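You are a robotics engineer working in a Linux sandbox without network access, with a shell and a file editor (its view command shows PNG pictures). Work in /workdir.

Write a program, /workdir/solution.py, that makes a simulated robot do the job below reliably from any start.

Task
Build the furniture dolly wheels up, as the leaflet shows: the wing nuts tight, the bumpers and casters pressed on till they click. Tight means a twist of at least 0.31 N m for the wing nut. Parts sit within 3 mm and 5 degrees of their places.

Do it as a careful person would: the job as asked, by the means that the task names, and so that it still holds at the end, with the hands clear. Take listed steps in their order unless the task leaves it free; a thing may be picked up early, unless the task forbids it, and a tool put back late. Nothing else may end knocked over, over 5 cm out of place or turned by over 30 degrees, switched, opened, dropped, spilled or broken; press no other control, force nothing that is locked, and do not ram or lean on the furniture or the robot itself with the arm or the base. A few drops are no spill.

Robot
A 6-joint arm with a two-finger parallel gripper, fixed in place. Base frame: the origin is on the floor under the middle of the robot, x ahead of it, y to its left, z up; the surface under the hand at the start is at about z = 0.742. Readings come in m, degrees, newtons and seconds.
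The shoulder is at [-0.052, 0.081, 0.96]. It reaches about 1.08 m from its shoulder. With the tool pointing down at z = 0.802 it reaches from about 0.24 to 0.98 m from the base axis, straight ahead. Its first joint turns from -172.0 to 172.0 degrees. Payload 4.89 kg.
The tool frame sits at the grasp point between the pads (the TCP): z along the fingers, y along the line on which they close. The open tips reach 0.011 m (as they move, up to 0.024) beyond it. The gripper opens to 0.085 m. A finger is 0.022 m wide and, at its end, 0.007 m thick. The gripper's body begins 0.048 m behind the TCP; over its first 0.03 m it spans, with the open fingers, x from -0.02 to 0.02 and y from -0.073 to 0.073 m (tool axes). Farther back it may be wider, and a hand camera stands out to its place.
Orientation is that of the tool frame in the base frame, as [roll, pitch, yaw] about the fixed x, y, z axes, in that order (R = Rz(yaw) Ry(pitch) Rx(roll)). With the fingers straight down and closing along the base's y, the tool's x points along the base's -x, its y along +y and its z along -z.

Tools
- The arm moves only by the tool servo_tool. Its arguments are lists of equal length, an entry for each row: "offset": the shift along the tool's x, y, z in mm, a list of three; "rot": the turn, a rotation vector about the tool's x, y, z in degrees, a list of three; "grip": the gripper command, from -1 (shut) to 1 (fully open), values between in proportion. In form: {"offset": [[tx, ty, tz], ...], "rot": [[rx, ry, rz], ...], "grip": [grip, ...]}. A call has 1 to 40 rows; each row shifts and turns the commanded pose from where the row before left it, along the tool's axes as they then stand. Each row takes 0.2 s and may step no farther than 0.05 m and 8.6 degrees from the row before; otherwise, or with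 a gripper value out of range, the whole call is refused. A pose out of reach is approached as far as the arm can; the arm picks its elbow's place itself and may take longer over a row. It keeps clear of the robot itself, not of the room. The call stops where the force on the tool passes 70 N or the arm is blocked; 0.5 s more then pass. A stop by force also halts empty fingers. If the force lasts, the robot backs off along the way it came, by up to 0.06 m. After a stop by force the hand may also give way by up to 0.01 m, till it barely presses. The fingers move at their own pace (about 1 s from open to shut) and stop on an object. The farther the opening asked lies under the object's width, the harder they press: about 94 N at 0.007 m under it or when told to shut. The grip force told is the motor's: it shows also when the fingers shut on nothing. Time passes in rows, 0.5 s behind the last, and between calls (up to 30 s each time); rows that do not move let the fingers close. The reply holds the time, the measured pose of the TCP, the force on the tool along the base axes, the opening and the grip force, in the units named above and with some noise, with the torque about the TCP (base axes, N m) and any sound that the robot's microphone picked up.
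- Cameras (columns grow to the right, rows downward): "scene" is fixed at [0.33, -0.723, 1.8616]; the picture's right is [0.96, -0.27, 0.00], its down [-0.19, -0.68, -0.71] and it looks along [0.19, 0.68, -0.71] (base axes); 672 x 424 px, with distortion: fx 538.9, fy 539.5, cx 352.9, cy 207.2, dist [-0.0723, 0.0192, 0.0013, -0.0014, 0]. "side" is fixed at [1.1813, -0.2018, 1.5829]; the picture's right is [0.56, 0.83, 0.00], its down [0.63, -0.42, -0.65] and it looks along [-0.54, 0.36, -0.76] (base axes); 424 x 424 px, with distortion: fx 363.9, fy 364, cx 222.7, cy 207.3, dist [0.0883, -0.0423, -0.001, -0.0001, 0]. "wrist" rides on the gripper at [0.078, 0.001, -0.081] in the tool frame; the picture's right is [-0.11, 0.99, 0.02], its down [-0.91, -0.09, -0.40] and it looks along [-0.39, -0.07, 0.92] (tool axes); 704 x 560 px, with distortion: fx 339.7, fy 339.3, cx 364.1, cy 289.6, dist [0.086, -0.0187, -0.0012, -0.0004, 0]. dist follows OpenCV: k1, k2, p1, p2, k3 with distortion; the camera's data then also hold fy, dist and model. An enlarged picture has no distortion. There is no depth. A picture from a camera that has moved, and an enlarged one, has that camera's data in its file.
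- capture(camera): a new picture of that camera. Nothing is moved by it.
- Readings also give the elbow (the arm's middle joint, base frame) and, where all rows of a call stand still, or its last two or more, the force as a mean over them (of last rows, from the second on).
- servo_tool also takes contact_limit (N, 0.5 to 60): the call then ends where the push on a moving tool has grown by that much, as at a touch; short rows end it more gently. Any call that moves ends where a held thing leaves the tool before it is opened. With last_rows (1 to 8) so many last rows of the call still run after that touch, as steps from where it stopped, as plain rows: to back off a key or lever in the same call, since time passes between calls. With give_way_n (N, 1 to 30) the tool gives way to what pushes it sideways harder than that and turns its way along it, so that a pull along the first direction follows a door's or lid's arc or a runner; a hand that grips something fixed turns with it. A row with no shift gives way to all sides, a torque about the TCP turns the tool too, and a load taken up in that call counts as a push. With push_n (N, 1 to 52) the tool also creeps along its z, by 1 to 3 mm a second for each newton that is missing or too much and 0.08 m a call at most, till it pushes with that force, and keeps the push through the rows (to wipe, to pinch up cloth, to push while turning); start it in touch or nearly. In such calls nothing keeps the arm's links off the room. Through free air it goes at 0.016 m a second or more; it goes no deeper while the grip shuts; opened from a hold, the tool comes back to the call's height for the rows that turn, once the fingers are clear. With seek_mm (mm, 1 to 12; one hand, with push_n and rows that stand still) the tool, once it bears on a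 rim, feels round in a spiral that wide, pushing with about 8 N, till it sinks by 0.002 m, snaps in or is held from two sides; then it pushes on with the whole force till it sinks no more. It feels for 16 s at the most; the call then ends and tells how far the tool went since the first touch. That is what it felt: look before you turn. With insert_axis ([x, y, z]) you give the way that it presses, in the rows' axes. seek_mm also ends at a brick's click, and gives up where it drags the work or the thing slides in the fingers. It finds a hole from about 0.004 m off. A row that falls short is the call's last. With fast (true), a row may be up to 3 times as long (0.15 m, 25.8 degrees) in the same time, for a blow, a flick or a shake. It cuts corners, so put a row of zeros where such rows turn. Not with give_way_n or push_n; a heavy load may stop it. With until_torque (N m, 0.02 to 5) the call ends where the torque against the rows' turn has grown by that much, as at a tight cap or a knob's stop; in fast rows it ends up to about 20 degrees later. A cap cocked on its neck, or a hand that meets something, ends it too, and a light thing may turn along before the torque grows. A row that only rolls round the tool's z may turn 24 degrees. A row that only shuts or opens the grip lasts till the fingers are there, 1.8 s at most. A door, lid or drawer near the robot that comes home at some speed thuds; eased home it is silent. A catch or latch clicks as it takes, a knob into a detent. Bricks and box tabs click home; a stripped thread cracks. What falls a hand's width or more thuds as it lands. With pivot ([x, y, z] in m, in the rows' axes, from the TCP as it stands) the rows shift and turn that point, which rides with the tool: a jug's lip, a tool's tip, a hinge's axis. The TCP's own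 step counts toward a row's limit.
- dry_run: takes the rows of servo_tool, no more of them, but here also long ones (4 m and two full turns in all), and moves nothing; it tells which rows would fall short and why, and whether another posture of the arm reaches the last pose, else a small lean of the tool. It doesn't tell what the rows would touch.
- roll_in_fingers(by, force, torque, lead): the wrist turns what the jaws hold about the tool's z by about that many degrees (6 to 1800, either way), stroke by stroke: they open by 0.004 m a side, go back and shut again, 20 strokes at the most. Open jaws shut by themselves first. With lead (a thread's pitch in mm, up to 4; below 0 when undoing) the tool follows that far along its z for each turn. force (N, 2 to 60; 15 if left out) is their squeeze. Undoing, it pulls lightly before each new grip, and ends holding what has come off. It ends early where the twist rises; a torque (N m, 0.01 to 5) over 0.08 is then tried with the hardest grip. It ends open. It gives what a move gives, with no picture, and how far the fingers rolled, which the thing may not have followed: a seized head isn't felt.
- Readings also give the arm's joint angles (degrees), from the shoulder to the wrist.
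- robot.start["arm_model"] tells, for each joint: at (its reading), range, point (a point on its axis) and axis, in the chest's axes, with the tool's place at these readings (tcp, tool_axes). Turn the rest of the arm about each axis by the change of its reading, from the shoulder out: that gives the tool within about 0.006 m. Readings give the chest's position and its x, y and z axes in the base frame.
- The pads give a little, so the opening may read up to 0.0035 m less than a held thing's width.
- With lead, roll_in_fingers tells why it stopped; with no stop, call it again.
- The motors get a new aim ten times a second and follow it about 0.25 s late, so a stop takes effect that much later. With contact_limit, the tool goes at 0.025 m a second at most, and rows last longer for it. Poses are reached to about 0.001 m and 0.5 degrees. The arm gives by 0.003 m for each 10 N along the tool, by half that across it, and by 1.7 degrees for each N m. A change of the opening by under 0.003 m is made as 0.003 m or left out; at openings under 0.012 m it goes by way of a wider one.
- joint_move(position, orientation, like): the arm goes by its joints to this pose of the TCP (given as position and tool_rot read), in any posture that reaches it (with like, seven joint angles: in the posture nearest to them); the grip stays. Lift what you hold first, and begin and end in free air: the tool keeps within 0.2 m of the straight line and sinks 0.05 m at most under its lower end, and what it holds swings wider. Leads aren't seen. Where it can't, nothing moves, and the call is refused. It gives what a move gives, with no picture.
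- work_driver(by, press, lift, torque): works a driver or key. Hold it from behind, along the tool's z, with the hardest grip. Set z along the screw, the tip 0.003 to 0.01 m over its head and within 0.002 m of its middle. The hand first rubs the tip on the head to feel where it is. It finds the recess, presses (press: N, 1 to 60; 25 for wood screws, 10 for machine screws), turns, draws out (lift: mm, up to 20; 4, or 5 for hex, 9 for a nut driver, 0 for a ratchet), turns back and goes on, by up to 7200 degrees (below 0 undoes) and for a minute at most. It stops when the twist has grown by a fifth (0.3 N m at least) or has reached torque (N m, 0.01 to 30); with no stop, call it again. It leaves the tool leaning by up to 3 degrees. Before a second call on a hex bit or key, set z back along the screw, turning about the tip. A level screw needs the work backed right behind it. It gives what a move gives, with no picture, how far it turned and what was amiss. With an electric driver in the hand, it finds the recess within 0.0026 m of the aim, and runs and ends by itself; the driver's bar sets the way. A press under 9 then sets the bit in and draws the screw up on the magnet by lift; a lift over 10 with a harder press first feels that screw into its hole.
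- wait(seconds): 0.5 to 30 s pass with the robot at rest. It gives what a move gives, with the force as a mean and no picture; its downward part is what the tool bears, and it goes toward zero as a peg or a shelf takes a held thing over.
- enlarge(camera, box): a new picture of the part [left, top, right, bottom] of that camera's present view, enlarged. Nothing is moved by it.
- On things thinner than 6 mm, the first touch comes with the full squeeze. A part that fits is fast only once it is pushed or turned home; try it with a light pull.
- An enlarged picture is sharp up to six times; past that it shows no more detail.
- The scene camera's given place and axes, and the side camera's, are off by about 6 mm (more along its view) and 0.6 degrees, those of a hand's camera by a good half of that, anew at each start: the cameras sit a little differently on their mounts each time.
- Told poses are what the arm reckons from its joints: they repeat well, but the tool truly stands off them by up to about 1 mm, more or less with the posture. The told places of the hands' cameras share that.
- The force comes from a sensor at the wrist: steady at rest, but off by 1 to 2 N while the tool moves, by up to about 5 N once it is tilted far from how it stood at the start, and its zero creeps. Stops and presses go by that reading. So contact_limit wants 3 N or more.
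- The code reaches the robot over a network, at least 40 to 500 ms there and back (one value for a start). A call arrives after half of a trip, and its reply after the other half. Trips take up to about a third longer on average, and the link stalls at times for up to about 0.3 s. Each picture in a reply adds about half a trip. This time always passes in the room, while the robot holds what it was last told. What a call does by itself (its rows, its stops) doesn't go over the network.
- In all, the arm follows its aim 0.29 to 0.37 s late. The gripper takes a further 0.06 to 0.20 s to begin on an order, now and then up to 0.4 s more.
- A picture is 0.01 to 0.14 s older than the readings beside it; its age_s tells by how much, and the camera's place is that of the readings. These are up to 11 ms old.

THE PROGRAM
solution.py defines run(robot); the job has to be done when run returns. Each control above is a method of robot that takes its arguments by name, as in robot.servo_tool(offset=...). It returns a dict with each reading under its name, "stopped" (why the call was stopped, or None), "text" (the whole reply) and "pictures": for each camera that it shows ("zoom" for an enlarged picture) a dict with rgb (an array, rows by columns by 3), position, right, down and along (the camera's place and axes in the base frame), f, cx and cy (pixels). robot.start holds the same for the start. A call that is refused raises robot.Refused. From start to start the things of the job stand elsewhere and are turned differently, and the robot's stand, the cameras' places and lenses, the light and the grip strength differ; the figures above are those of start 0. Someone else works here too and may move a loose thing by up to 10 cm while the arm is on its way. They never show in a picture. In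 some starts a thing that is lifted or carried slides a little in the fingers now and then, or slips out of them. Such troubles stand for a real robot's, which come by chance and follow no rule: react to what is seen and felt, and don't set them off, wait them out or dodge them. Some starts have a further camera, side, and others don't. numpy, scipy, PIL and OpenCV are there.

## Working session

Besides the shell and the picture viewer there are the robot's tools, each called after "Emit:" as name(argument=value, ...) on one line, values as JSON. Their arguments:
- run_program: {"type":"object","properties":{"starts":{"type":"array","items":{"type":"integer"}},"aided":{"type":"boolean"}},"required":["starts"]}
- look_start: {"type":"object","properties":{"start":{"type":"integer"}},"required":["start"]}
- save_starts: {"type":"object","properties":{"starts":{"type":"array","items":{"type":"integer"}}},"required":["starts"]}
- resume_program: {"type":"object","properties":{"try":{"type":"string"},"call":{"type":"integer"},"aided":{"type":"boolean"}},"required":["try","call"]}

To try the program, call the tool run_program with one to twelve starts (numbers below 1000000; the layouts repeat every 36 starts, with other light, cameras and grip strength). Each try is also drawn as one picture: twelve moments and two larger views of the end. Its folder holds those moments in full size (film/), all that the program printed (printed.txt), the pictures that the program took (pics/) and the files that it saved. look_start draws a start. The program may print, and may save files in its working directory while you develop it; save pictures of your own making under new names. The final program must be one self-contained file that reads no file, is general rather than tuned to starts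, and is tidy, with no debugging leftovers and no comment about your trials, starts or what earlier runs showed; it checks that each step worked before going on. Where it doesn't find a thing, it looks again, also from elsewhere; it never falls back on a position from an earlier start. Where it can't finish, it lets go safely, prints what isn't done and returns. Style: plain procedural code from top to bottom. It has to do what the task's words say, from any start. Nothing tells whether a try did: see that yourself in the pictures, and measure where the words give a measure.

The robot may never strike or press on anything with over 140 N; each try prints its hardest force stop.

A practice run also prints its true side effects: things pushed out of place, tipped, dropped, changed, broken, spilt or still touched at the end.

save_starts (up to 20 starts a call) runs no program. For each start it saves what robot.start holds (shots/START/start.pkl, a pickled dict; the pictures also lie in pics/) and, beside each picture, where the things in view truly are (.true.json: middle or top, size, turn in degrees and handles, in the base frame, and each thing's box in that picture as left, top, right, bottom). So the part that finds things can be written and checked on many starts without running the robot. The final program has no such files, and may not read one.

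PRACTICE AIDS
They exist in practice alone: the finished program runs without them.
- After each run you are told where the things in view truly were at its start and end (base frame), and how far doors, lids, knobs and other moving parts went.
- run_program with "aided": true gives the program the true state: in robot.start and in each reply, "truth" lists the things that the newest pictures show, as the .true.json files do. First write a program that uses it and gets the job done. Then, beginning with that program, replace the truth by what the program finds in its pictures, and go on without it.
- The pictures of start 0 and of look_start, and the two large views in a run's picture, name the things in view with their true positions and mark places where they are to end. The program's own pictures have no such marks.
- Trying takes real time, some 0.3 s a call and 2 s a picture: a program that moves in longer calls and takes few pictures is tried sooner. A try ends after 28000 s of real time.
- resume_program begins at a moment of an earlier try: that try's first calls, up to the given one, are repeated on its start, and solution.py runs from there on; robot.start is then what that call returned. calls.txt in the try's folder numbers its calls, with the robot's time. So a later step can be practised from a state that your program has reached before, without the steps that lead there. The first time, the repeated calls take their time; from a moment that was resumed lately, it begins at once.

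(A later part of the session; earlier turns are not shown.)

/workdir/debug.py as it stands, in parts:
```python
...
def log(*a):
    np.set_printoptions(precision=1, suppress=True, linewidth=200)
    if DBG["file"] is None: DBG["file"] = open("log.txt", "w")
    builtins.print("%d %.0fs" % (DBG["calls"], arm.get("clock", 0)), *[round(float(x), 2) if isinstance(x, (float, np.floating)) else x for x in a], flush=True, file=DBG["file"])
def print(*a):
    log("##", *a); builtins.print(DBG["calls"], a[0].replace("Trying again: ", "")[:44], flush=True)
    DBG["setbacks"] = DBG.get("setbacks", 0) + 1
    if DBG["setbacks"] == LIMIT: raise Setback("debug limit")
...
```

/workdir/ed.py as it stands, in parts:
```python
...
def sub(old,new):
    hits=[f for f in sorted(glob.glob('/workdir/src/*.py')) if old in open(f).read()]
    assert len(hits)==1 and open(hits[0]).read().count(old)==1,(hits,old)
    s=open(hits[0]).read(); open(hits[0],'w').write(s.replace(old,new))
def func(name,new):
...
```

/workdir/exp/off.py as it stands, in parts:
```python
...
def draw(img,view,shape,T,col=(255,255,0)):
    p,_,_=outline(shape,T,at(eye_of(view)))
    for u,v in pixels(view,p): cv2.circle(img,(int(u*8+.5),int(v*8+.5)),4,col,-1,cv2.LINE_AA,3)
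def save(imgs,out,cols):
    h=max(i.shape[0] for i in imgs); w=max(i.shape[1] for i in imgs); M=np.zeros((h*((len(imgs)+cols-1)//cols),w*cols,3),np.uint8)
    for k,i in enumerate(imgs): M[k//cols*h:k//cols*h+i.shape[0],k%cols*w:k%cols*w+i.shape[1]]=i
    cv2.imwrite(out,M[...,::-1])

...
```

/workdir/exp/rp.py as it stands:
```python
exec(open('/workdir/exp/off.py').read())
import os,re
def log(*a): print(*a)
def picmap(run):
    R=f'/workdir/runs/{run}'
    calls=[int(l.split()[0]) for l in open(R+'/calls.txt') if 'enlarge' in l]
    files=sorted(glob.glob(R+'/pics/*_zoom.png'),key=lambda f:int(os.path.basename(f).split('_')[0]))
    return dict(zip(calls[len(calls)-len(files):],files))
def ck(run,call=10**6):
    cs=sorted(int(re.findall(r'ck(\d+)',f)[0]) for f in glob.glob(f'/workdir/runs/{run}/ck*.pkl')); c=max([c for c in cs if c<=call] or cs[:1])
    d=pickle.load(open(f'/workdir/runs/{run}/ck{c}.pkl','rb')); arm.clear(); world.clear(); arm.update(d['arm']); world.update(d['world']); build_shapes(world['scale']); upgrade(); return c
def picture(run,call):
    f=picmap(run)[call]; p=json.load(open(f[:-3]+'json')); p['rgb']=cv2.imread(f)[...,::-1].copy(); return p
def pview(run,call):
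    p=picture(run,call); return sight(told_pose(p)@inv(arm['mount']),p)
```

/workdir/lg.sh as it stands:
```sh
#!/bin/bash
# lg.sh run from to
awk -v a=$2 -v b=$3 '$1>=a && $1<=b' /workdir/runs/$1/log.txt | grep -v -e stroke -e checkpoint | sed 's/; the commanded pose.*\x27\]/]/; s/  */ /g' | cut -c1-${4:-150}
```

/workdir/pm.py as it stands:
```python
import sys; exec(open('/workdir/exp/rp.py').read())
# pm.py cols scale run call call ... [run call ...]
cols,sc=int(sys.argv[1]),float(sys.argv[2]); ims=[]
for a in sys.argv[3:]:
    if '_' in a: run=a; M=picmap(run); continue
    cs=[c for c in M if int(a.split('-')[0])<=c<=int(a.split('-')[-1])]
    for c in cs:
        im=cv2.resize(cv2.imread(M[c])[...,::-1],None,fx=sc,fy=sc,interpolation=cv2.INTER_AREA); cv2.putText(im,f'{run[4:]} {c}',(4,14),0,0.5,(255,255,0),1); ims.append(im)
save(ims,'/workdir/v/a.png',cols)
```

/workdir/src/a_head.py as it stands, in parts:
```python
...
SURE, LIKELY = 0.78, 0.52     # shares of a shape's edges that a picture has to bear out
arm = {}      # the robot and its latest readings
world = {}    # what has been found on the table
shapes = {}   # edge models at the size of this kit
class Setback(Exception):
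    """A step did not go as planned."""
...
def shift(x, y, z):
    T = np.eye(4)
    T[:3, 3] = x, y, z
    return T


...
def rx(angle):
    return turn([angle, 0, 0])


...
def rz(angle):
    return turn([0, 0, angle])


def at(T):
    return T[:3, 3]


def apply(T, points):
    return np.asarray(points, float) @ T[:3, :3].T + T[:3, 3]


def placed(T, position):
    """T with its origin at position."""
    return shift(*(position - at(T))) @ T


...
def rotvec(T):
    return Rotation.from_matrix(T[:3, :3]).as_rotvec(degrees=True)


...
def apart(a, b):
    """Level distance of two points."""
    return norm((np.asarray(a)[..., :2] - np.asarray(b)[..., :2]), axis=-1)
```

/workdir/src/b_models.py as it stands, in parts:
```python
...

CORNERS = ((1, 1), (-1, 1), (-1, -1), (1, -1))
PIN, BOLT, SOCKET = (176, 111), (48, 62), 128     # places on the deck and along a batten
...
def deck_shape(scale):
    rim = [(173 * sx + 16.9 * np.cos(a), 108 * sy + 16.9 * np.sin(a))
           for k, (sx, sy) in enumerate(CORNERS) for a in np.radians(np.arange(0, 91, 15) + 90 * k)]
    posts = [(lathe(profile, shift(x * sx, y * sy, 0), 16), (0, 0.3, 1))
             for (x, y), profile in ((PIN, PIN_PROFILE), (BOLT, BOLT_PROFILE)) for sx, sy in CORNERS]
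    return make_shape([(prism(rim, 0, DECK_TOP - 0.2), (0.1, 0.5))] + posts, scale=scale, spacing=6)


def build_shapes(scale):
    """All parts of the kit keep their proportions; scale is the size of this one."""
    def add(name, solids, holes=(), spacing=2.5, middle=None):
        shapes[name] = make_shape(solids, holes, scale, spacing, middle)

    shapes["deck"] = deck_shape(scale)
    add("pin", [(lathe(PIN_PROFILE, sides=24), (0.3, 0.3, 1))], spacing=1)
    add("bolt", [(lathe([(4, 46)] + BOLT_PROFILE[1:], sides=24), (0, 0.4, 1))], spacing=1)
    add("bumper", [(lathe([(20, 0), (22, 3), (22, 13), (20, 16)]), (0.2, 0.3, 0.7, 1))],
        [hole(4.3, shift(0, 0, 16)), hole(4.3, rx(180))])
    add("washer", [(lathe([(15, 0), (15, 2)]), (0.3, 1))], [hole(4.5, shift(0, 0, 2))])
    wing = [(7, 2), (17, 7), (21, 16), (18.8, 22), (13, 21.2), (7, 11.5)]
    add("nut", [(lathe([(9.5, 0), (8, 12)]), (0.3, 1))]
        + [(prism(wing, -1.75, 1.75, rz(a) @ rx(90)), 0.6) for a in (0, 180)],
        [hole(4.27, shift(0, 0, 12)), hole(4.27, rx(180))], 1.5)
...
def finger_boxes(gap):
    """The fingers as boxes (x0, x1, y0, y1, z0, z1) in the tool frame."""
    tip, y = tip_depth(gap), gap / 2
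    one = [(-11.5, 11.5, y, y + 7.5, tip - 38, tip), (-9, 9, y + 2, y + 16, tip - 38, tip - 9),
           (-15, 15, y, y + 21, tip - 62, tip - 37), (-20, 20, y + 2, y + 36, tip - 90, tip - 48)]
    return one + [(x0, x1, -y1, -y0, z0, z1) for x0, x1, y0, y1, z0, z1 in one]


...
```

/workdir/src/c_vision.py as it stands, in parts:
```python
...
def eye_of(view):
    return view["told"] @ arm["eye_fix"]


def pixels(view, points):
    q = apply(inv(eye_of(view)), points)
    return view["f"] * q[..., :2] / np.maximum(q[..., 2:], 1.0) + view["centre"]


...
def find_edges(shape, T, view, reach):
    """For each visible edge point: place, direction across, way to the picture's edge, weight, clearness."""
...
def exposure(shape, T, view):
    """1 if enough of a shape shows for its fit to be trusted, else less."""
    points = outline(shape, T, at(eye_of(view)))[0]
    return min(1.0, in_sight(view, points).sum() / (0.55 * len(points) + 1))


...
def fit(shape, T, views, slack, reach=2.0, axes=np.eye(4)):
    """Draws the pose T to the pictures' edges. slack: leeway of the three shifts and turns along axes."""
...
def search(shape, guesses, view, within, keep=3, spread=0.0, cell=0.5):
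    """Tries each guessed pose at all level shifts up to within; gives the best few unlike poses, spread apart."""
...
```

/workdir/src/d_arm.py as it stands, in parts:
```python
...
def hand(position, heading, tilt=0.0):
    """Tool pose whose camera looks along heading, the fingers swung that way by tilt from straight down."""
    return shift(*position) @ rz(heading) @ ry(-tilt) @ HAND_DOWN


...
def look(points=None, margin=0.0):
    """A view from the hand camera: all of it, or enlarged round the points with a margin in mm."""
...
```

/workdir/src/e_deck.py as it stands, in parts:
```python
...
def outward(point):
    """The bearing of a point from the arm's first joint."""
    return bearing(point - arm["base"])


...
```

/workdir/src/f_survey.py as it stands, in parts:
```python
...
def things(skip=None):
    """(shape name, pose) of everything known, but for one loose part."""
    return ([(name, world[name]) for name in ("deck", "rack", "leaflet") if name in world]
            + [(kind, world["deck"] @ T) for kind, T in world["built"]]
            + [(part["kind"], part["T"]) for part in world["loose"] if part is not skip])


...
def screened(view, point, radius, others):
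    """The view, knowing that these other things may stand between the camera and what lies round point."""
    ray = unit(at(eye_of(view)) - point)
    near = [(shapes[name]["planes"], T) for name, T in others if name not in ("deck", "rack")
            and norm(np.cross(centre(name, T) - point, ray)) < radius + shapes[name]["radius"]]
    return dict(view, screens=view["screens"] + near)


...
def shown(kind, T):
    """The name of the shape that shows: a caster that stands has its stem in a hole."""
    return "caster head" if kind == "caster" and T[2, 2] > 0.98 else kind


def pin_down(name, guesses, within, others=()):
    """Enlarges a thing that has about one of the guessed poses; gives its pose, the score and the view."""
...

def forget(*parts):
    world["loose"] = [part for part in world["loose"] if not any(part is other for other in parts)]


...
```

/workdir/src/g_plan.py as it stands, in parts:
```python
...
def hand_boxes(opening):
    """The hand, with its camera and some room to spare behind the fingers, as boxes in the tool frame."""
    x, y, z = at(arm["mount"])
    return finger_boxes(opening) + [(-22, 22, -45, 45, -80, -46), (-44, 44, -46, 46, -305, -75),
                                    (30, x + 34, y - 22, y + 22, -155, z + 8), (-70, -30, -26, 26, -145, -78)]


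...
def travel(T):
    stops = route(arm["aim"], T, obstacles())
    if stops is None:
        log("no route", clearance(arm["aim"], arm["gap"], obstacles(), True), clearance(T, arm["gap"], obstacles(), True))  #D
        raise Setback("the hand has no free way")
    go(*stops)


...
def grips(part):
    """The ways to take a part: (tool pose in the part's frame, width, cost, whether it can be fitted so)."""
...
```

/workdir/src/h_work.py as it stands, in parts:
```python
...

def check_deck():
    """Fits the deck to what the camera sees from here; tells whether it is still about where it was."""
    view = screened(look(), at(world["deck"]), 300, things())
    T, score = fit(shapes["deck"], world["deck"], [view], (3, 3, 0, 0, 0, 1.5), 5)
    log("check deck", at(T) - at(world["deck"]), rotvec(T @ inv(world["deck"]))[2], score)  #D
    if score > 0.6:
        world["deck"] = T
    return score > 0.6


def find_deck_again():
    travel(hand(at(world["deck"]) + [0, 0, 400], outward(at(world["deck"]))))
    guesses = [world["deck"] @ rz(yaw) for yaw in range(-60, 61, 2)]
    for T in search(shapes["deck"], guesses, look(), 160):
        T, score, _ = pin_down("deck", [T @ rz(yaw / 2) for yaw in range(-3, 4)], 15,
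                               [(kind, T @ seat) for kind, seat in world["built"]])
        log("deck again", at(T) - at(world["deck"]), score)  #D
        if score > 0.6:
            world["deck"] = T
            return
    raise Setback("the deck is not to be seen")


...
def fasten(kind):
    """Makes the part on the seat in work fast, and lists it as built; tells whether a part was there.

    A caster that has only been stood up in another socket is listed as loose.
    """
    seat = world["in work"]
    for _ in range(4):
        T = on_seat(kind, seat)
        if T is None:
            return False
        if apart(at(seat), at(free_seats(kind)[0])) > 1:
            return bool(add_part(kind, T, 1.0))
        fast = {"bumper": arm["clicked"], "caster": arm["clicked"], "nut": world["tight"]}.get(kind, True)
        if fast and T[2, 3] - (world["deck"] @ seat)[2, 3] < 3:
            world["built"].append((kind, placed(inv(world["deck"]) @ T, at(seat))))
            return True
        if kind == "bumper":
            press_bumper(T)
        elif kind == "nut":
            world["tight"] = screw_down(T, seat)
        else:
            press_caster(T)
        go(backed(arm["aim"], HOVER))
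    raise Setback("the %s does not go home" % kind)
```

View /workdir/v/a.png

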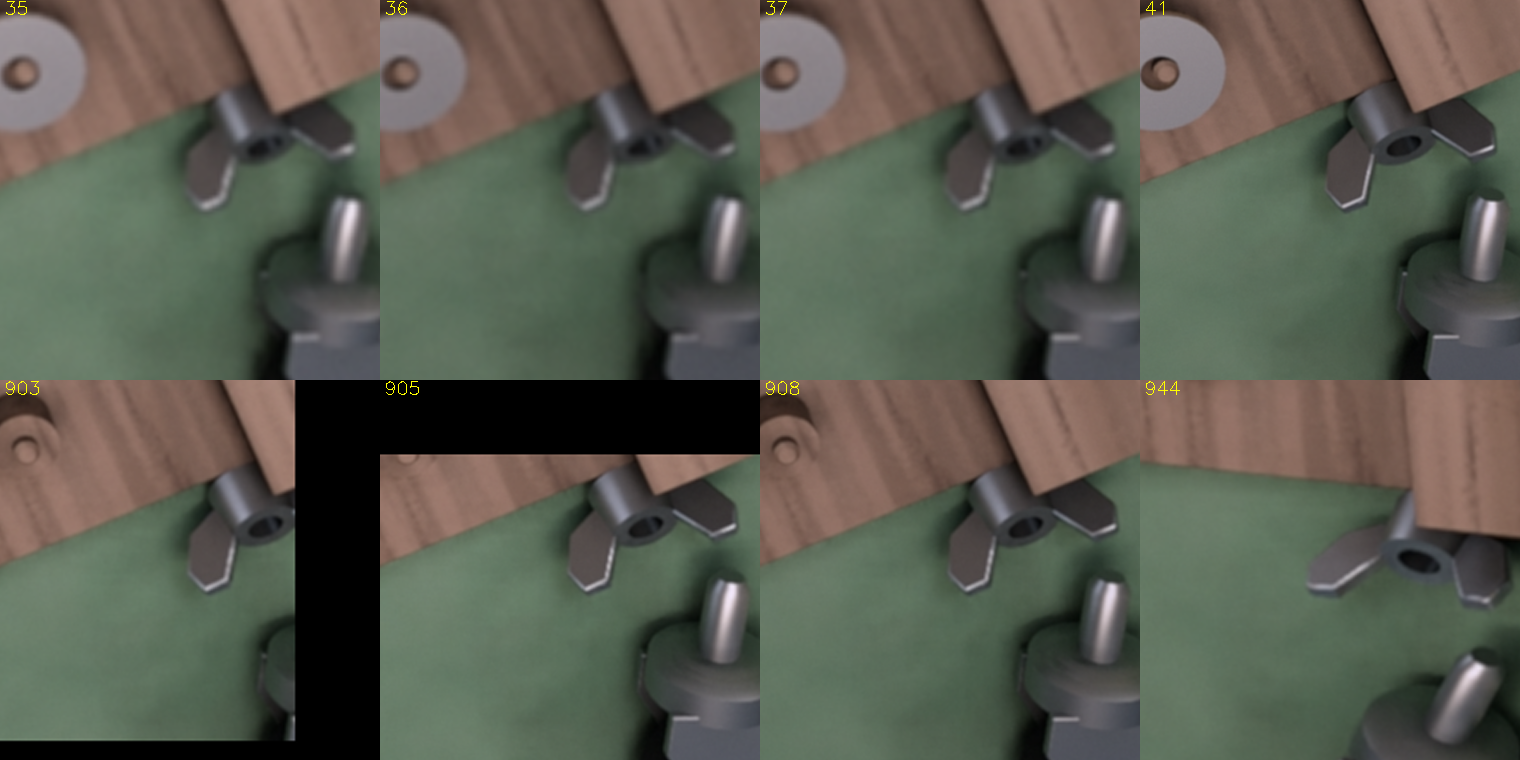

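```bash
cd /workdir && cat ed.py && cp -r src src_021 && python3 -c "
import cv2; print(cv2.__version__, cv2.createLineSegmentDetector)" && python3 - <<'E'
import glob,re,collections,numpy as np
S=collections.defaultdict(list)
for f in glob.glob('/workdir/runs/021_*/log.txt'):
    for l in open(f):
        w=l.split()
        if w[2:4]==['on','seat']: S['seat '+w[4]].append(float(w[-1]))
        if w[2:3]==['confirm']: S['confirm '+w[3]].append(float(w[-1]))
        if w[2:4]==['check','deck']: S['deck'].append(float(w[-1]))
        if w[2:4]==['in','hand']: S['hand'].append(float(w[-1]))
        if w[2:3]==['marks']: S['marks']+= [m[3] for m in eval(l.split('marks')[1])]
for k,v in sorted(S.items()): print(k,len(v),sorted(v)[:12])
E
```

```text
import glob
def sub(old,new):
    hits=[f for f in sorted(glob.glob('/workdir/src/*.py')) if old in open(f).read()]
    assert len(hits)==1 and open(hits[0]).read().count(old)==1,(hits,old)
    s=open(hits[0]).read(); open(hits[0],'w').write(s.replace(old,new))
def func(name,new):
    import re
    for f in sorted(glob.glob('/workdir/src/*.py')):
        s=open(f).read(); m=re.search(r'^def %s\(.*?(?=\n\n\n|\n*\Z)'%name,s,re.S|re.M)
        if m:
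            t=s[:m.start()]+new.strip('\n')+s[m.end():]
            open(f,'w').write(re.sub(r'\n{4,}','\n\n\n',t).rstrip('\n')+'\n'); return
    raise KeyError(name)
4.12.0 <built-in function createLineSegmentDetector>
confirm batten 62 [0.04, 0.11, 0.88, 0.89, 0.89, 0.9, 0.9, 0.91, 0.91, 0.94, 0.94, 0.94]
confirm bumper 102 [0.14, 0.87, 0.89, 0.89, 0.89, 0.9, 0.9, 0.91, 0.91, 0.93, 0.93, 0.93]
confirm caster 170 [0.65, 0.65, 0.69, 0.7, 0.7, 0.71, 0.71, 0.72, 0.72, 0.73, 0.73, 0.73]
confirm nut 103 [0.43, 0.92, 0.92, 0.92, 0.93, 0.93, 0.93, 0.93, 0.93, 0.94, 0.94, 0.94]
confirm washer 108 [0.92, 0.97, 0.97, 0.97, 0.98, 0.98, 0.98, 0.98, 0.98, 0.98, 0.98, 0.98]
deck 553 [0.38, 0.39, 0.39, 0.39, 0.4, 0.4, 0.53, 0.56, 0.56, 0.62, 0.73, 0.75]
hand 263 [0.17, 0.4, 0.52, 0.57, 0.58, 0.64, 0.68, 0.7, 0.73, 0.73, 0.74, 0.78]
marks 245 [0.0, 0.01, 0.01, 0.15, 0.56, 0.59, 0.62, 0.68, 0.69, 0.69, 0.69, 0.69]
seat batten 26 [0.17, 0.2, 0.91, 0.92, 0.93, 0.94, 0.94, 0.95, 0.95, 0.95, 0.95, 0.95]
seat bumper 94 [0.25, 0.32, 0.88, 0.89, 0.89, 0.9, 0.9, 0.9, 0.91, 0.91, 0.92, 0.92]
seat caster 68 [0.27, 0.71, 0.72, 0.74, 0.75, 0.76, 0.76, 0.77, 0.77, 0.79, 0.79, 0.79]
seat nut 87 [0.3, 0.65, 0.69, 0.71, 0.71, 0.73, 0.74, 0.74, 0.76, 0.87, 0.89, 0.89]
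seat washer 48 [0.51, 0.86, 0.87, 0.87, 0.87, 0.88, 0.88, 0.88, 0.88, 0.88, 0.88, 0.89]
```

```bash
cd /workdir && grep -E "check deck.* 0\.[345][0-9]?$|in hand.* 0\.[1-5][0-9]?$|marks.*, 0\.[01][0-9]?\]" runs/021_*/log.txt | sed 's/  */ /g; s/runs.021_//; s/.log.txt//' | cut -c1-140; grep -h -E "slid on" runs/021_*/log.txt | wc -l; ./lg.sh 021_start3 636 660 120 | grep -v -e confirm -e "check deck"; ./lg.sh 021_start12 331 380 150 | grep -v -e confirm -e "check deck"
```

```text
start14:262 1063s in hand [-0.6 0. 0.7] [ -0.8 0.8 -18.6] [-1.1 -0.4 0.5] [-1.3 0.3 -1.6] 0.52
start15:699 1149s check deck [-1. -0.8 0. ] -0.21 0.53
start15:724 1191s check deck [-1.6 -1.3 0. ] -0.3 0.56
start15:749 1230s check deck [-1. -1.7 0. ] -0.31 0.56
start15:821 1343s check deck [-0.4 -0.6 0. ] 0.04 0.39
start15:846 1383s check deck [-0.4 -0.6 0. ] 0.03 0.39
start15:871 1423s check deck [-0.3 -0.5 0. ] 0.03 0.39
start15:896 1462s check deck [-0.4 -0.7 0. ] 0.01 0.4
start15:921 1501s check deck [-0.5 -0.5 0. ] 0.04 0.4
start15:946 1541s check deck [-0.3 -0.7 0. ] 0.08 0.38
start17:790 1149s in hand [-0.1 1.6 1.7] [-1. -1.9 20.5] [-0.4 0.5 -0.3] [-0.7 0.8 1.7] 0.4
start18:438 1517s in hand [-0.1 -0.5 -0. ] [ 0. -0. -0.] [-0. -0.1 0. ] [-0.1 -0.3 -0. ] 0.58
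start18:460 1549s in hand [ 0.2 -0.5 -0. ] [ 0. -0. 0.] [-0.2 -0. 0.2] [ 0.2 -0.1 -0. ] 0.57
start18:853 2344s marks [[0.0, 0.0, -0.0, 0.01]]
start18:900 2420s marks [[4.0, -6.6, 0.0, 0.15]]
start18:1647 4988s marks [[0.1, -0.3, 0.0, 0.01]]
start6:418 1379s marks [[0.0, 0.0, 0.0, 0.0], [-0.2, -0.2, 0.0, 0.99]]
start9:651 1243s in hand [ 0. -0.6 0. ] [-0. 0. -0.] [-0. -0. -0.] [-0. 0. 0.] 0.17
241
639 1265s gripped nut 19.1 20.12 46.4 [-0.3 0.2 -0.1]
640 1265s in hand [-0.5 0.2 0. ] [-0. -0. 1.2] [-0.1 0.2 0.5] [-0.3 -0. 0.2] 0.95
642 1269s ! ['stopped in row 8: the held thing left the tool] [675.7 153.8 847.5] [-0.1 0. -0.1]
642 1269s ## Trying again: the nut slipped out of the fingers.
647 1276s on seat nut [ 0.3 -0.2 -11.9] [ 0.2 0. 170.7] 0.3
647 1276s ## Trying again: the nut is not on its place.
652 1282s found nut [ 425. -134.7 8.5] 1.0 0.94
652 1282s plan nut [ 425. -135. 8.] 20.12 7.44 0.2 [-5. 0. 0. 49.] [38. -0. -0. 5.]
659 1294s gripped nut 19.1 20.12 47.0 [ 0.7 -0.3 0.3]
660 1294s in hand [-0.2 -0.3 -0. ] [-0. -0. -1.1] [-0.4 0.5 0.8] [0.1 0.2 0. ] 0.96
331 466s in hand [-0.1 0.2 -0. ] [ 0. -0. 0.1] [-0. -0. 0.] [ 0. -0.1 -0. ] 0.93
333 470s ! ['heard: thud', 'stopped in row 6: the held thing left the tool] [406.7 667.3 911.4] [-0.2 0. 0.3]
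333 470s ## Trying again: the batten slipped out of the fingers.
338 476s on seat batten [-0.1 0.1 -0. ] [ 0. 0. -0.4] 0.2
338 476s ## Trying again: the batten is not on its place.
345 482s lead batten 0.99
351 507s inspect batten [-275.9 56.7 21.3] 0.89 True [[0.86, 0.0, 0.51, 381.7], [0.51, -0.0, -0.86, 722.01], [0.0, 1.0, -0.0, 766.33]]
351 507s found batten [-287.5 57.7 21.2] -0.0 1.0
351 507s plan batten [-287. 58. 21.] 27.56 20.54 25.08 [55. 0. 0. 24.] False
358 544s gripped batten 25.3 27.56 50.6 [0.4 0.3 0.2]
359 544s in hand [ 0.5 -0.7 0.2] [ 0.6 0.2 -0.1] [ 0. -0. -0.1] [ 0. 0. -0.] 0.82
361 549s aside [-340. -29.9 17.2] [0. 0.7 0.7] [ 73.9 -30.1 -36.6 44.3]
369 564s found batten [-335.4 -30.4 0. ] 1.0 0.99
369 564s plan batten [-335. -30. 0.] 42.32 11.43 0.04 [62. 0. -0. 22.] [33. 0. -0. 88.]
376 576s gripped batten 42.5 42.32 49.6 [0.2 0.5 0.6]
377 576s in hand [-0.2 -0.2 -0. ] [ 0. -0. 0.] [ 0.1 0. -0.1] [-0.1 -0.2 -0. ] 0.93
380 583s check grip [-0.1 -0. -0.1] [-0. 0. -0.1] 0.92 42.5 0
```

```bash
cd /workdir && ./lg.sh 021_start9 643 665 130; ./lg.sh 021_start18 850 858 130; ./lg.sh 021_start18 1644 1652 130; python3 pm.py 4 0.55 021_start9 651 021_start18 438 852 853 899 900 1647 021_start15 821
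```

```text
643 1224s on seat nut [ 0.1 -0.1 0. ] [ -0.2 -0.2 153.7] 0.65
643 1224s plan nut [362. 285. -0.] 42.82 16.0 25.7 [ 9. 48. 17. 165.] False
646 1234s confirm nut [-0.6 -0.1 0. ] [ 0. -0. 0.3] 0.96
648 1237s confirm nut [-0.1 0.2 0. ] [ 0. -0. 0.1] 0.96
650 1243s gripped nut 4.0 42.82 77.7 [-0.3 -0.2 -0.1]
651 1243s in hand [ 0. -0.6 0. ] [-0. 0. -0.] [-0. -0. -0.] [-0. 0. 0.] 0.17
652 1245s aside [480.1 -90.8 2. ] [-0. 0. 1.] [-20.5 -31. 41.4 47.7]
660 1263s found nut [464.2 -81.8 -0. ] 1.0 0.93
660 1263s plan nut [464. -82. -0.] 19.53 7.4 0.47 [-6. 0. 0. 75.] [25. 0. -0. -4.]
663 1270s confirm nut [-0.3 -0.2 0. ] [-0. 0. -0.5] 0.95
665 1272s confirm nut [-0. -0.2 0. ] [-0. -0. 0.1] 0.96
851 2344s check grip [-0. -0.1 -0.1] [ 0.1 -0.2 -0. ] 0.94 47.7 -13.52
852 2344s check deck [ 0.2 -0.2 -0. ] -0.12 0.88
853 2344s marks [[0.0, 0.0, -0.0, 0.01]]
855 2349s tip in [ 0.5 -0.5 17.6] [ 1. 1.8 -1.7]
856 2351s righted [ 0.1 -0.5 15.9] [ 0. 1.9 -1.9]
857 2353s slid on [0.3 0.2 2.2] 20.25 4.0 [ 0.4 1.7 -1.7]
1645 4988s check grip [ 0. -0. 0.1] [0. 0.1 0. ] 0.94 47.7 -12.81
1646 4988s check deck [ 0.5 -0.2 -0. ] -0.11 0.86
1647 4988s marks [[0.1, -0.3, 0.0, 0.01]]
1649 4992s tip in [-0.3 0.1 17.4] [ 1.6 1.9 -1.2]
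1650 4994s righted [-0. 0.5 16. ] [ 1. 1.7 -1.7]
1651 4997s slid on [-0.8 0.1 2.3] 20.25 4.0 [ 1. 1.9 -1.5]
```

View /workdir/v/a.png

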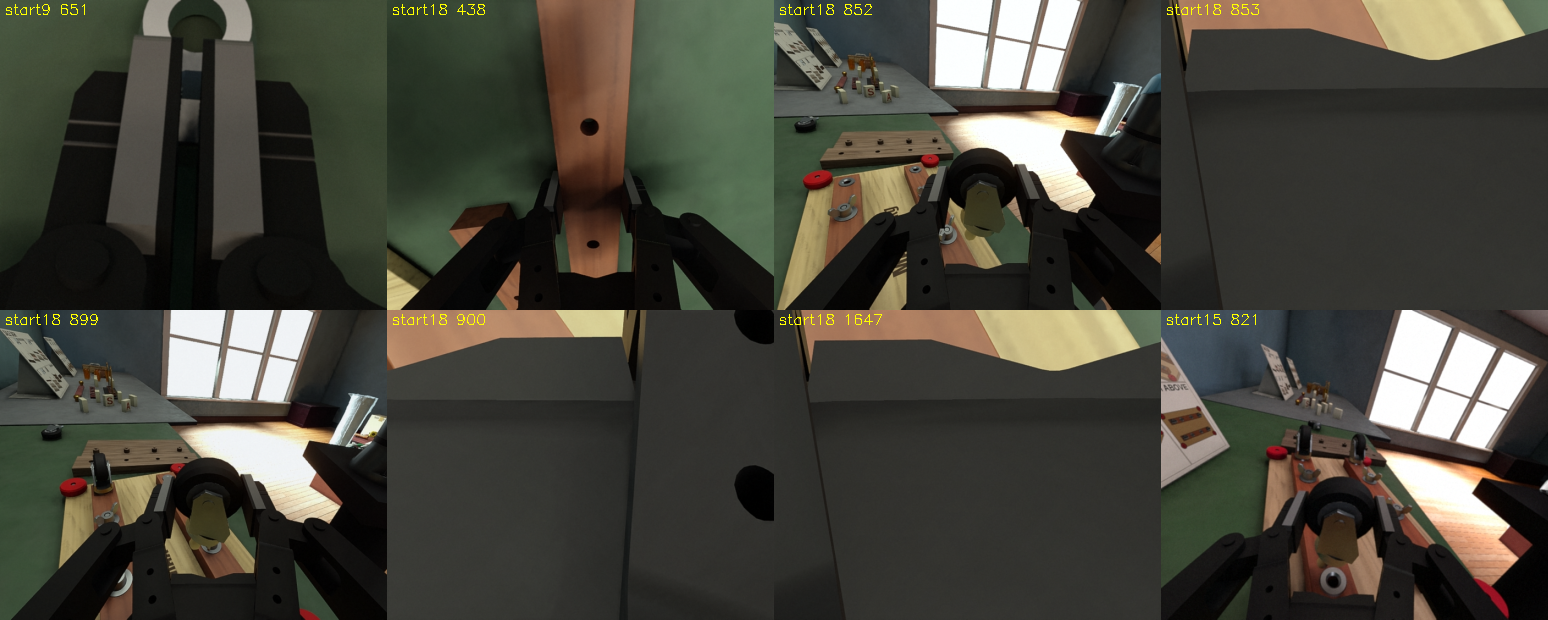

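```bash
cd /workdir && python3 - <<'E'
from ed import *
# the palm hides things too
sub('''    """The fingers as boxes (x0, x1, y0, y1, z0, z1) in the tool frame."""''','''    """The fingers and the palm as boxes (x0, x1, y0, y1, z0, z1) in the tool frame."""''')
sub('''for x0, x1, y0, y1, z0, z1 in one]
''','''for x0, x1, y0, y1, z0, z1 in one] + [(-22, 22, -45, 45, -80, -46)]
''')
sub('''    return finger_boxes(opening) + [(-22, 22, -45, 45, -80, -46), (-44, 44, -46, 46, -305, -75),
                                    (30, x + 34, y - 22, y + 22, -155, z + 8), (-70, -30, -26, 26, -145, -78)]''',
'''    return finger_boxes(opening) + [(-44, 44, -46, 46, -305, -75), (30, x + 34, y - 22, y + 22, -155, z + 8),
                                    (-70, -30, -26, 26, -145, -78)]''')
# the deck with what is built on it
sub('''CORNERS = ((1, 1),''','''def joined(shape, other, T, weight):
    """A shape with another one fixed to it in pose T."""
    R = T[:3, :3].T
    added = dict(points=apply(T, other["points"]), cloud=apply(T, other["cloud"]), along=other["along"] @ R,
                 left=other["left"] @ R, right=other["right"] @ R, weight=weight * other["weight"], crease=other["crease"])
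    planes = [np.c_[faces[:, :3] @ R, faces[:, 3] + faces[:, :3] @ R @ at(T)] for faces in other["planes"]]
    return dict(shape, planes=shape["planes"] + planes, **{key: np.concatenate([shape[key], added[key]]) for key in added})


CORNERS = ((1, 1),''')
sub('''    shapes["deck"] = deck_shape(scale)
''','''    shapes["deck"] = shapes["dolly"] = deck_shape(scale)    # the dolly grows as parts are fitted
''')
sub('''            world["built"].append((kind, placed(inv(world["deck"]) @ T, at(seat))))
            return True''','''            add_built(kind, placed(inv(world["deck"]) @ T, at(seat)))
            return True''')
sub('''def forget(*parts):''','''def add_built(kind, T):
    world["built"].append((kind, T))
    shapes["dolly"] = joined(shapes["dolly"], shapes[shown(kind, T)], T, {"bumper": 0.3, "batten": 0.5}.get(kind, 0))


def forget(*parts):''')
func('check_deck','''
def check_deck():
    """Fits the dolly to what the camera sees from here; tells whether it is still about where it was."""
    view = screened(look(), at(world["deck"]), 300, [(part["kind"], part["T"]) for part in world["loose"]])
    T, score = fit(shapes["dolly"], world["deck"], [view], (3, 3, 0, 0, 0, 1.5), 5)
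    log("check deck", at(T) - at(world["deck"]), rotvec(T @ inv(world["deck"]))[2], score)  #D
    if score > LIKELY:
        world["deck"] = T
    return score > LIKELY
''')
func('find_deck_again','''
def find_deck_again():
    travel(hand(at(world["deck"]) + [0, 0, 400], outward(at(world["deck"]))))
    guesses = [world["deck"] @ rz(yaw) for yaw in range(-60, 61, 2)]
    found = [pin_down("dolly", [T @ rz(yaw / 2) for yaw in range(-3, 4)], 15)
             for T in search(shapes["dolly"], guesses, look(), 160) + [world["deck"]]]
    T, score, _ = max(found, key=lambda result: result[1])
    log("deck again", at(T) - at(world["deck"]), score)  #D
    if score < LIKELY:
        raise Setback("the deck is not to be seen")
    world["deck"] = T
''')
E
python3 - <<'E'
import re
s=open('/workdir/debug.py').read()
s+='''    world.setdefault("empty", [])
    built, world["built"] = world["built"], []
    for k, T in built: add_built(k, T)
'''
open('/workdir/debug.py','w').write(s)
s=open('/workdir/exp/off.py').read()
s+='''    world.setdefault("empty", [])
    built, world["built"] = world["built"], []
    for k, T in built: add_built(k, T)
'''
open('/workdir/exp/off.py','w').write(s)
E
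cat > exp/t7.py <<'E'
exec(open('/workdir/exp/rp.py').read())
ims=[]
rng=np.random.default_rng(0)
for run,c,gap in (('021_start15',652,50),('021_start15',699,50),('021_start15',821,50),('021_start15',702,50),('021_start15',675,28),('021_start18',852,48),('021_start3',433,85),('021_start3',646,85)):
    ck(run,c); arm['gap']=gap; arm['held']=None
    v=pview(run,c)
    if gap in (50,48): v['screens'].append((shapes['caster']['planes'], v['tool']@inv([g for g,w,_,f in grips(dict(kind='caster',T=rx(90))) if f][7])))
    out=[]
    for name in ('deck','dolly'):
        T,s=fit(shapes[name],world['deck'],[v if name=='dolly' else screened(v,at(world['deck']),300,things())],(3,3,0,0,0,1.5),5); out+= [(at(T)-at(world['deck'])).round(1),round(s,2)]
    # moved deck
    bad=[]
    for d in (8,15,30,60):
        r=[]
        for a in range(0,360,45):
            T2,s2=fit(shapes['dolly'],world['deck']@shift(*apply(rz(a),[d,0,0])),[v],(3,3,0,0,0,1.5),5)
            if apart(at(T2),at(T))>3: r.append(s2)
        bad.append(round(float(max(r,default=0)),2))
    print(run,c,*out,bad, round(exposure(shapes['dolly'],T,v),2))
    im=v['rgb'].copy(); draw(im,v,shapes['dolly'],T); ims.append(im)
ck('021_start18',438); arm['gap']=38.5; arm['held']=None; v=pview('021_start18',438)
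P=min([p for p in world['loose'] if p['kind']=='batten'],key=lambda p:apart(at(p['T']),at(v['tool'])))
T,s=fit(shapes['batten'],P['T'],[v],(3,3,0,0,0,5)); print(s); im=v['rgb'].copy()
pts,_,way,w,cl=find_edges(shapes['batten'],T,v,2)
for (u,vv),a,b in zip(pixels(v,pts),way,cl): cv2.circle(im,(int(u),int(vv)),2,(0,255,0) if b>.4 and abs(a)<1 else (255,0,255) if b>.4 else (0,0,255),-1)
save([ims[2],im],'v/a.png',2)
E
python3 exp/t7.py
```

```text
021_start15 652 [-0.9 -2.4  0. ] 0.47 [ 1.  -3.2  0. ] 0.62 [0.4, 0.33, 0.3, 0.34] 0.78
021_start15 699 [-0.7 -0.8  0. ] 0.47 [ 0.9 -4.4  0. ] 0.72 [0.46, 0.41, 0.43, 0.37] 0.67
021_start15 821 [-0.4 -0.6  0. ] 0.39 [ 0.7 -4.8  0. ] 0.63 [0.49, 0.4, 0.42, 0.42] 0.68
021_start15 702 [ 0.2 -0.4 -0. ] 1.0 [ 0.3 -0.4  0. ] 0.95 [0.55, 0.49, 0.47, 0.45] 1.0
021_start15 675 [-0.2 -0.1 -0. ] 0.92 [ 0.2 -0.2  0. ] 0.93 [0.48, 0.42, 0.44, 0.45] 0.86
021_start18 852 [ 0.  -0.4  0. ] 0.97 [-0.2 -0.4  0. ] 0.84 [0.61, 0.4, 0.36, 0.41] 0.72
021_start3 433 [ 0.2 -0.1 -0. ] 0.9 [ 0.2 -0.2 -0. ] 0.89 [0.46, 0.38, 0.39, 0.34] 1.0
021_start3 646 [-0.3 -0.1 -0. ] 0.92 [-0.1 -0.2 -0. ] 0.93 [0.59, 0.53, 0.49, 0.47] 1.0
1.0
```

View /workdir/v/a.png

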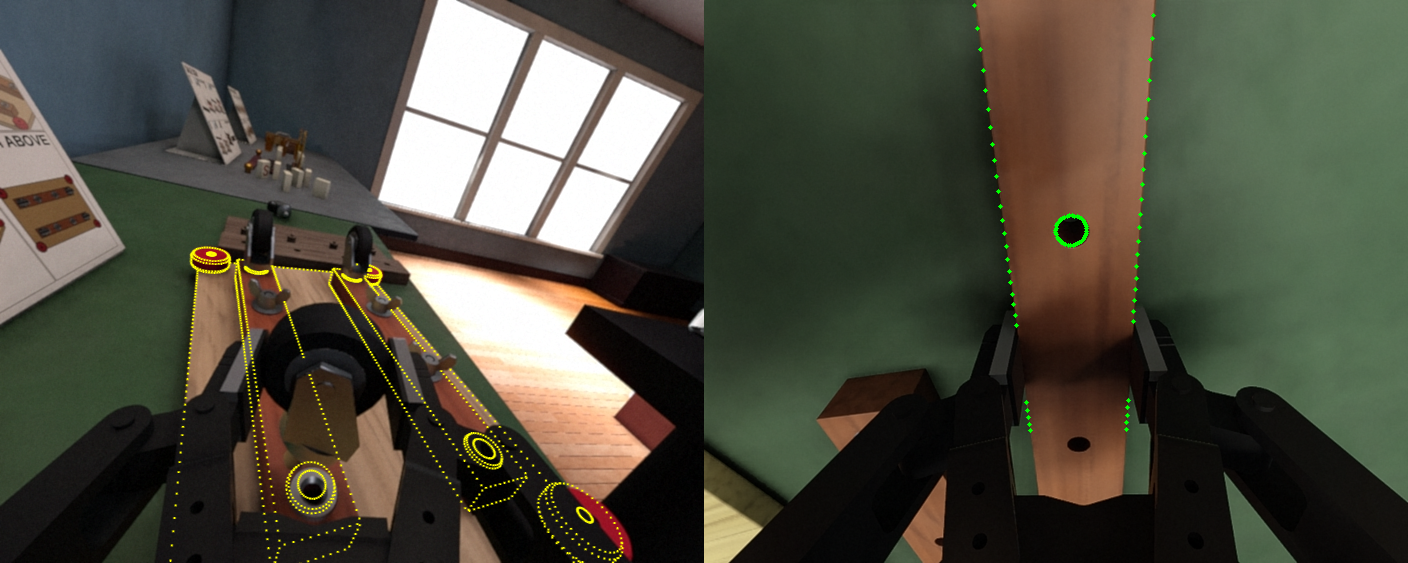

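```bash
cd /workdir && cat > exp/t8.py <<'E'
exec(open('/workdir/exp/rp.py').read())
L=[]
for run,c,uv in (('021_start15',821,(340,518)),('021_start18',438,(420,497)),('021_start15',699,(350,516))):
    ck(run,c); arm['gap']=50; arm['held']=None; v=pview(run,c)
    E=inv(v['tool'])@eye_of(v); d=E[:3,:3]@np.r_[(np.array(uv)-v['centre'])/v['f'],1]
    print(at(E),[(at(E)+d*(x-E[0,3])/d[0]).round(1) for x in (40,30,20,0)])
for run,c,gap in (('021_start15',652,50),('021_start15',699,50),('021_start15',821,50),('021_start15',675,28),('021_start18',852,48),('021_start8',879,50),('021_start8',811,50),('021_start1',781,50)):
    ck(run,c); arm['gap']=gap; arm['held']=None
    v=pview(run,c)
    if gap in (50,48): v['screens'].append((shapes['caster']['planes'], v['tool']@inv([g for g,w,_,f in grips(dict(kind='caster',T=rx(90))) if f][7])))
    p=np.r_[at(v['tool'])[:2],world['level']+44]; out=[]
    for sl in ((3,3,0,0,0,1.5),(3,3,1,.4,.4,1.5)):
        T,s=fit(shapes['dolly'],world['deck'],[v],sl,5); D=T@inv(world['deck']); out+=[(apply(D,p)-p).round(1),rotvec(D).round(2),round(s,2)]
    print(run,c,*out)
E
python3 exp/t8.py
```

```text
[ 82.95   0.18 -87.15] [array([ 40. ,   3.2, -63.9]), array([ 30. ,   3.9, -58.5]), array([ 20. ,   4.6, -53. ]), array([  0. ,   5.9, -42.2])]
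[ 81.01  -1.19 -89.48] [array([ 40. ,   4.2, -66.2]), array([ 30. ,   5.5, -60.5]), array([ 20. ,   6.8, -54.8]), array([  0. ,   9.4, -43.4])]
[ 82.95   0.18 -87.15] [array([ 40. ,   4.4, -63.6]), array([ 30. ,   5.4, -58.1]), array([ 20. ,   6.4, -52.6]), array([  0. ,   8.4, -41.7])]
021_start15 652 [ 1.6 -3.  -0. ] [-0.    0.   -0.31] 0.62 [ 0.8 -0.3  0.5] [-0.4   0.2  -0.25] 0.83
021_start15 699 [ 0.8 -4.5 -0. ] [-0.   -0.    0.05] 0.72 [ 0.1 -0.9  0.2] [-0.33  0.03 -0.07] 0.8
021_start15 821 [ 1.  -4.8 -0. ] [-0.    0.   -0.09] 0.63 [ 0.4 -2.   0.2] [-0.29  0.23 -0.07] 0.78
021_start15 675 [0.5 0.  0. ] [-0.   0.   0.1] 0.93 [ 0.5  0.  -0.1] [-0.12  0.11  0.08] 0.93
021_start18 852 [-0.2 -0.4 -0. ] [-0.   -0.   -0.01] 0.84 [-0.5 -0.1 -0.1] [-0.06 -0.08  0.02] 0.84
021_start8 879 [-0.  -0.4 -0. ] [-0.   -0.    0.17] 0.85 [ 0.2 -0.4 -0.5] [-0.08 -0.05  0.13] 0.85
021_start8 811 [ 0.4 -1.3 -0. ] [ 0.   -0.    0.24] 0.8 [ 0.3 -1.5 -0.2] [ 0.02 -0.1   0.25] 0.78
021_start1 781 [-0.7  0.7 -0. ] [0. 0. 0.] 0.92 [-0.2 -0.2 -0.1] [ 0.17 -0.01 -0.05] 0.95
```

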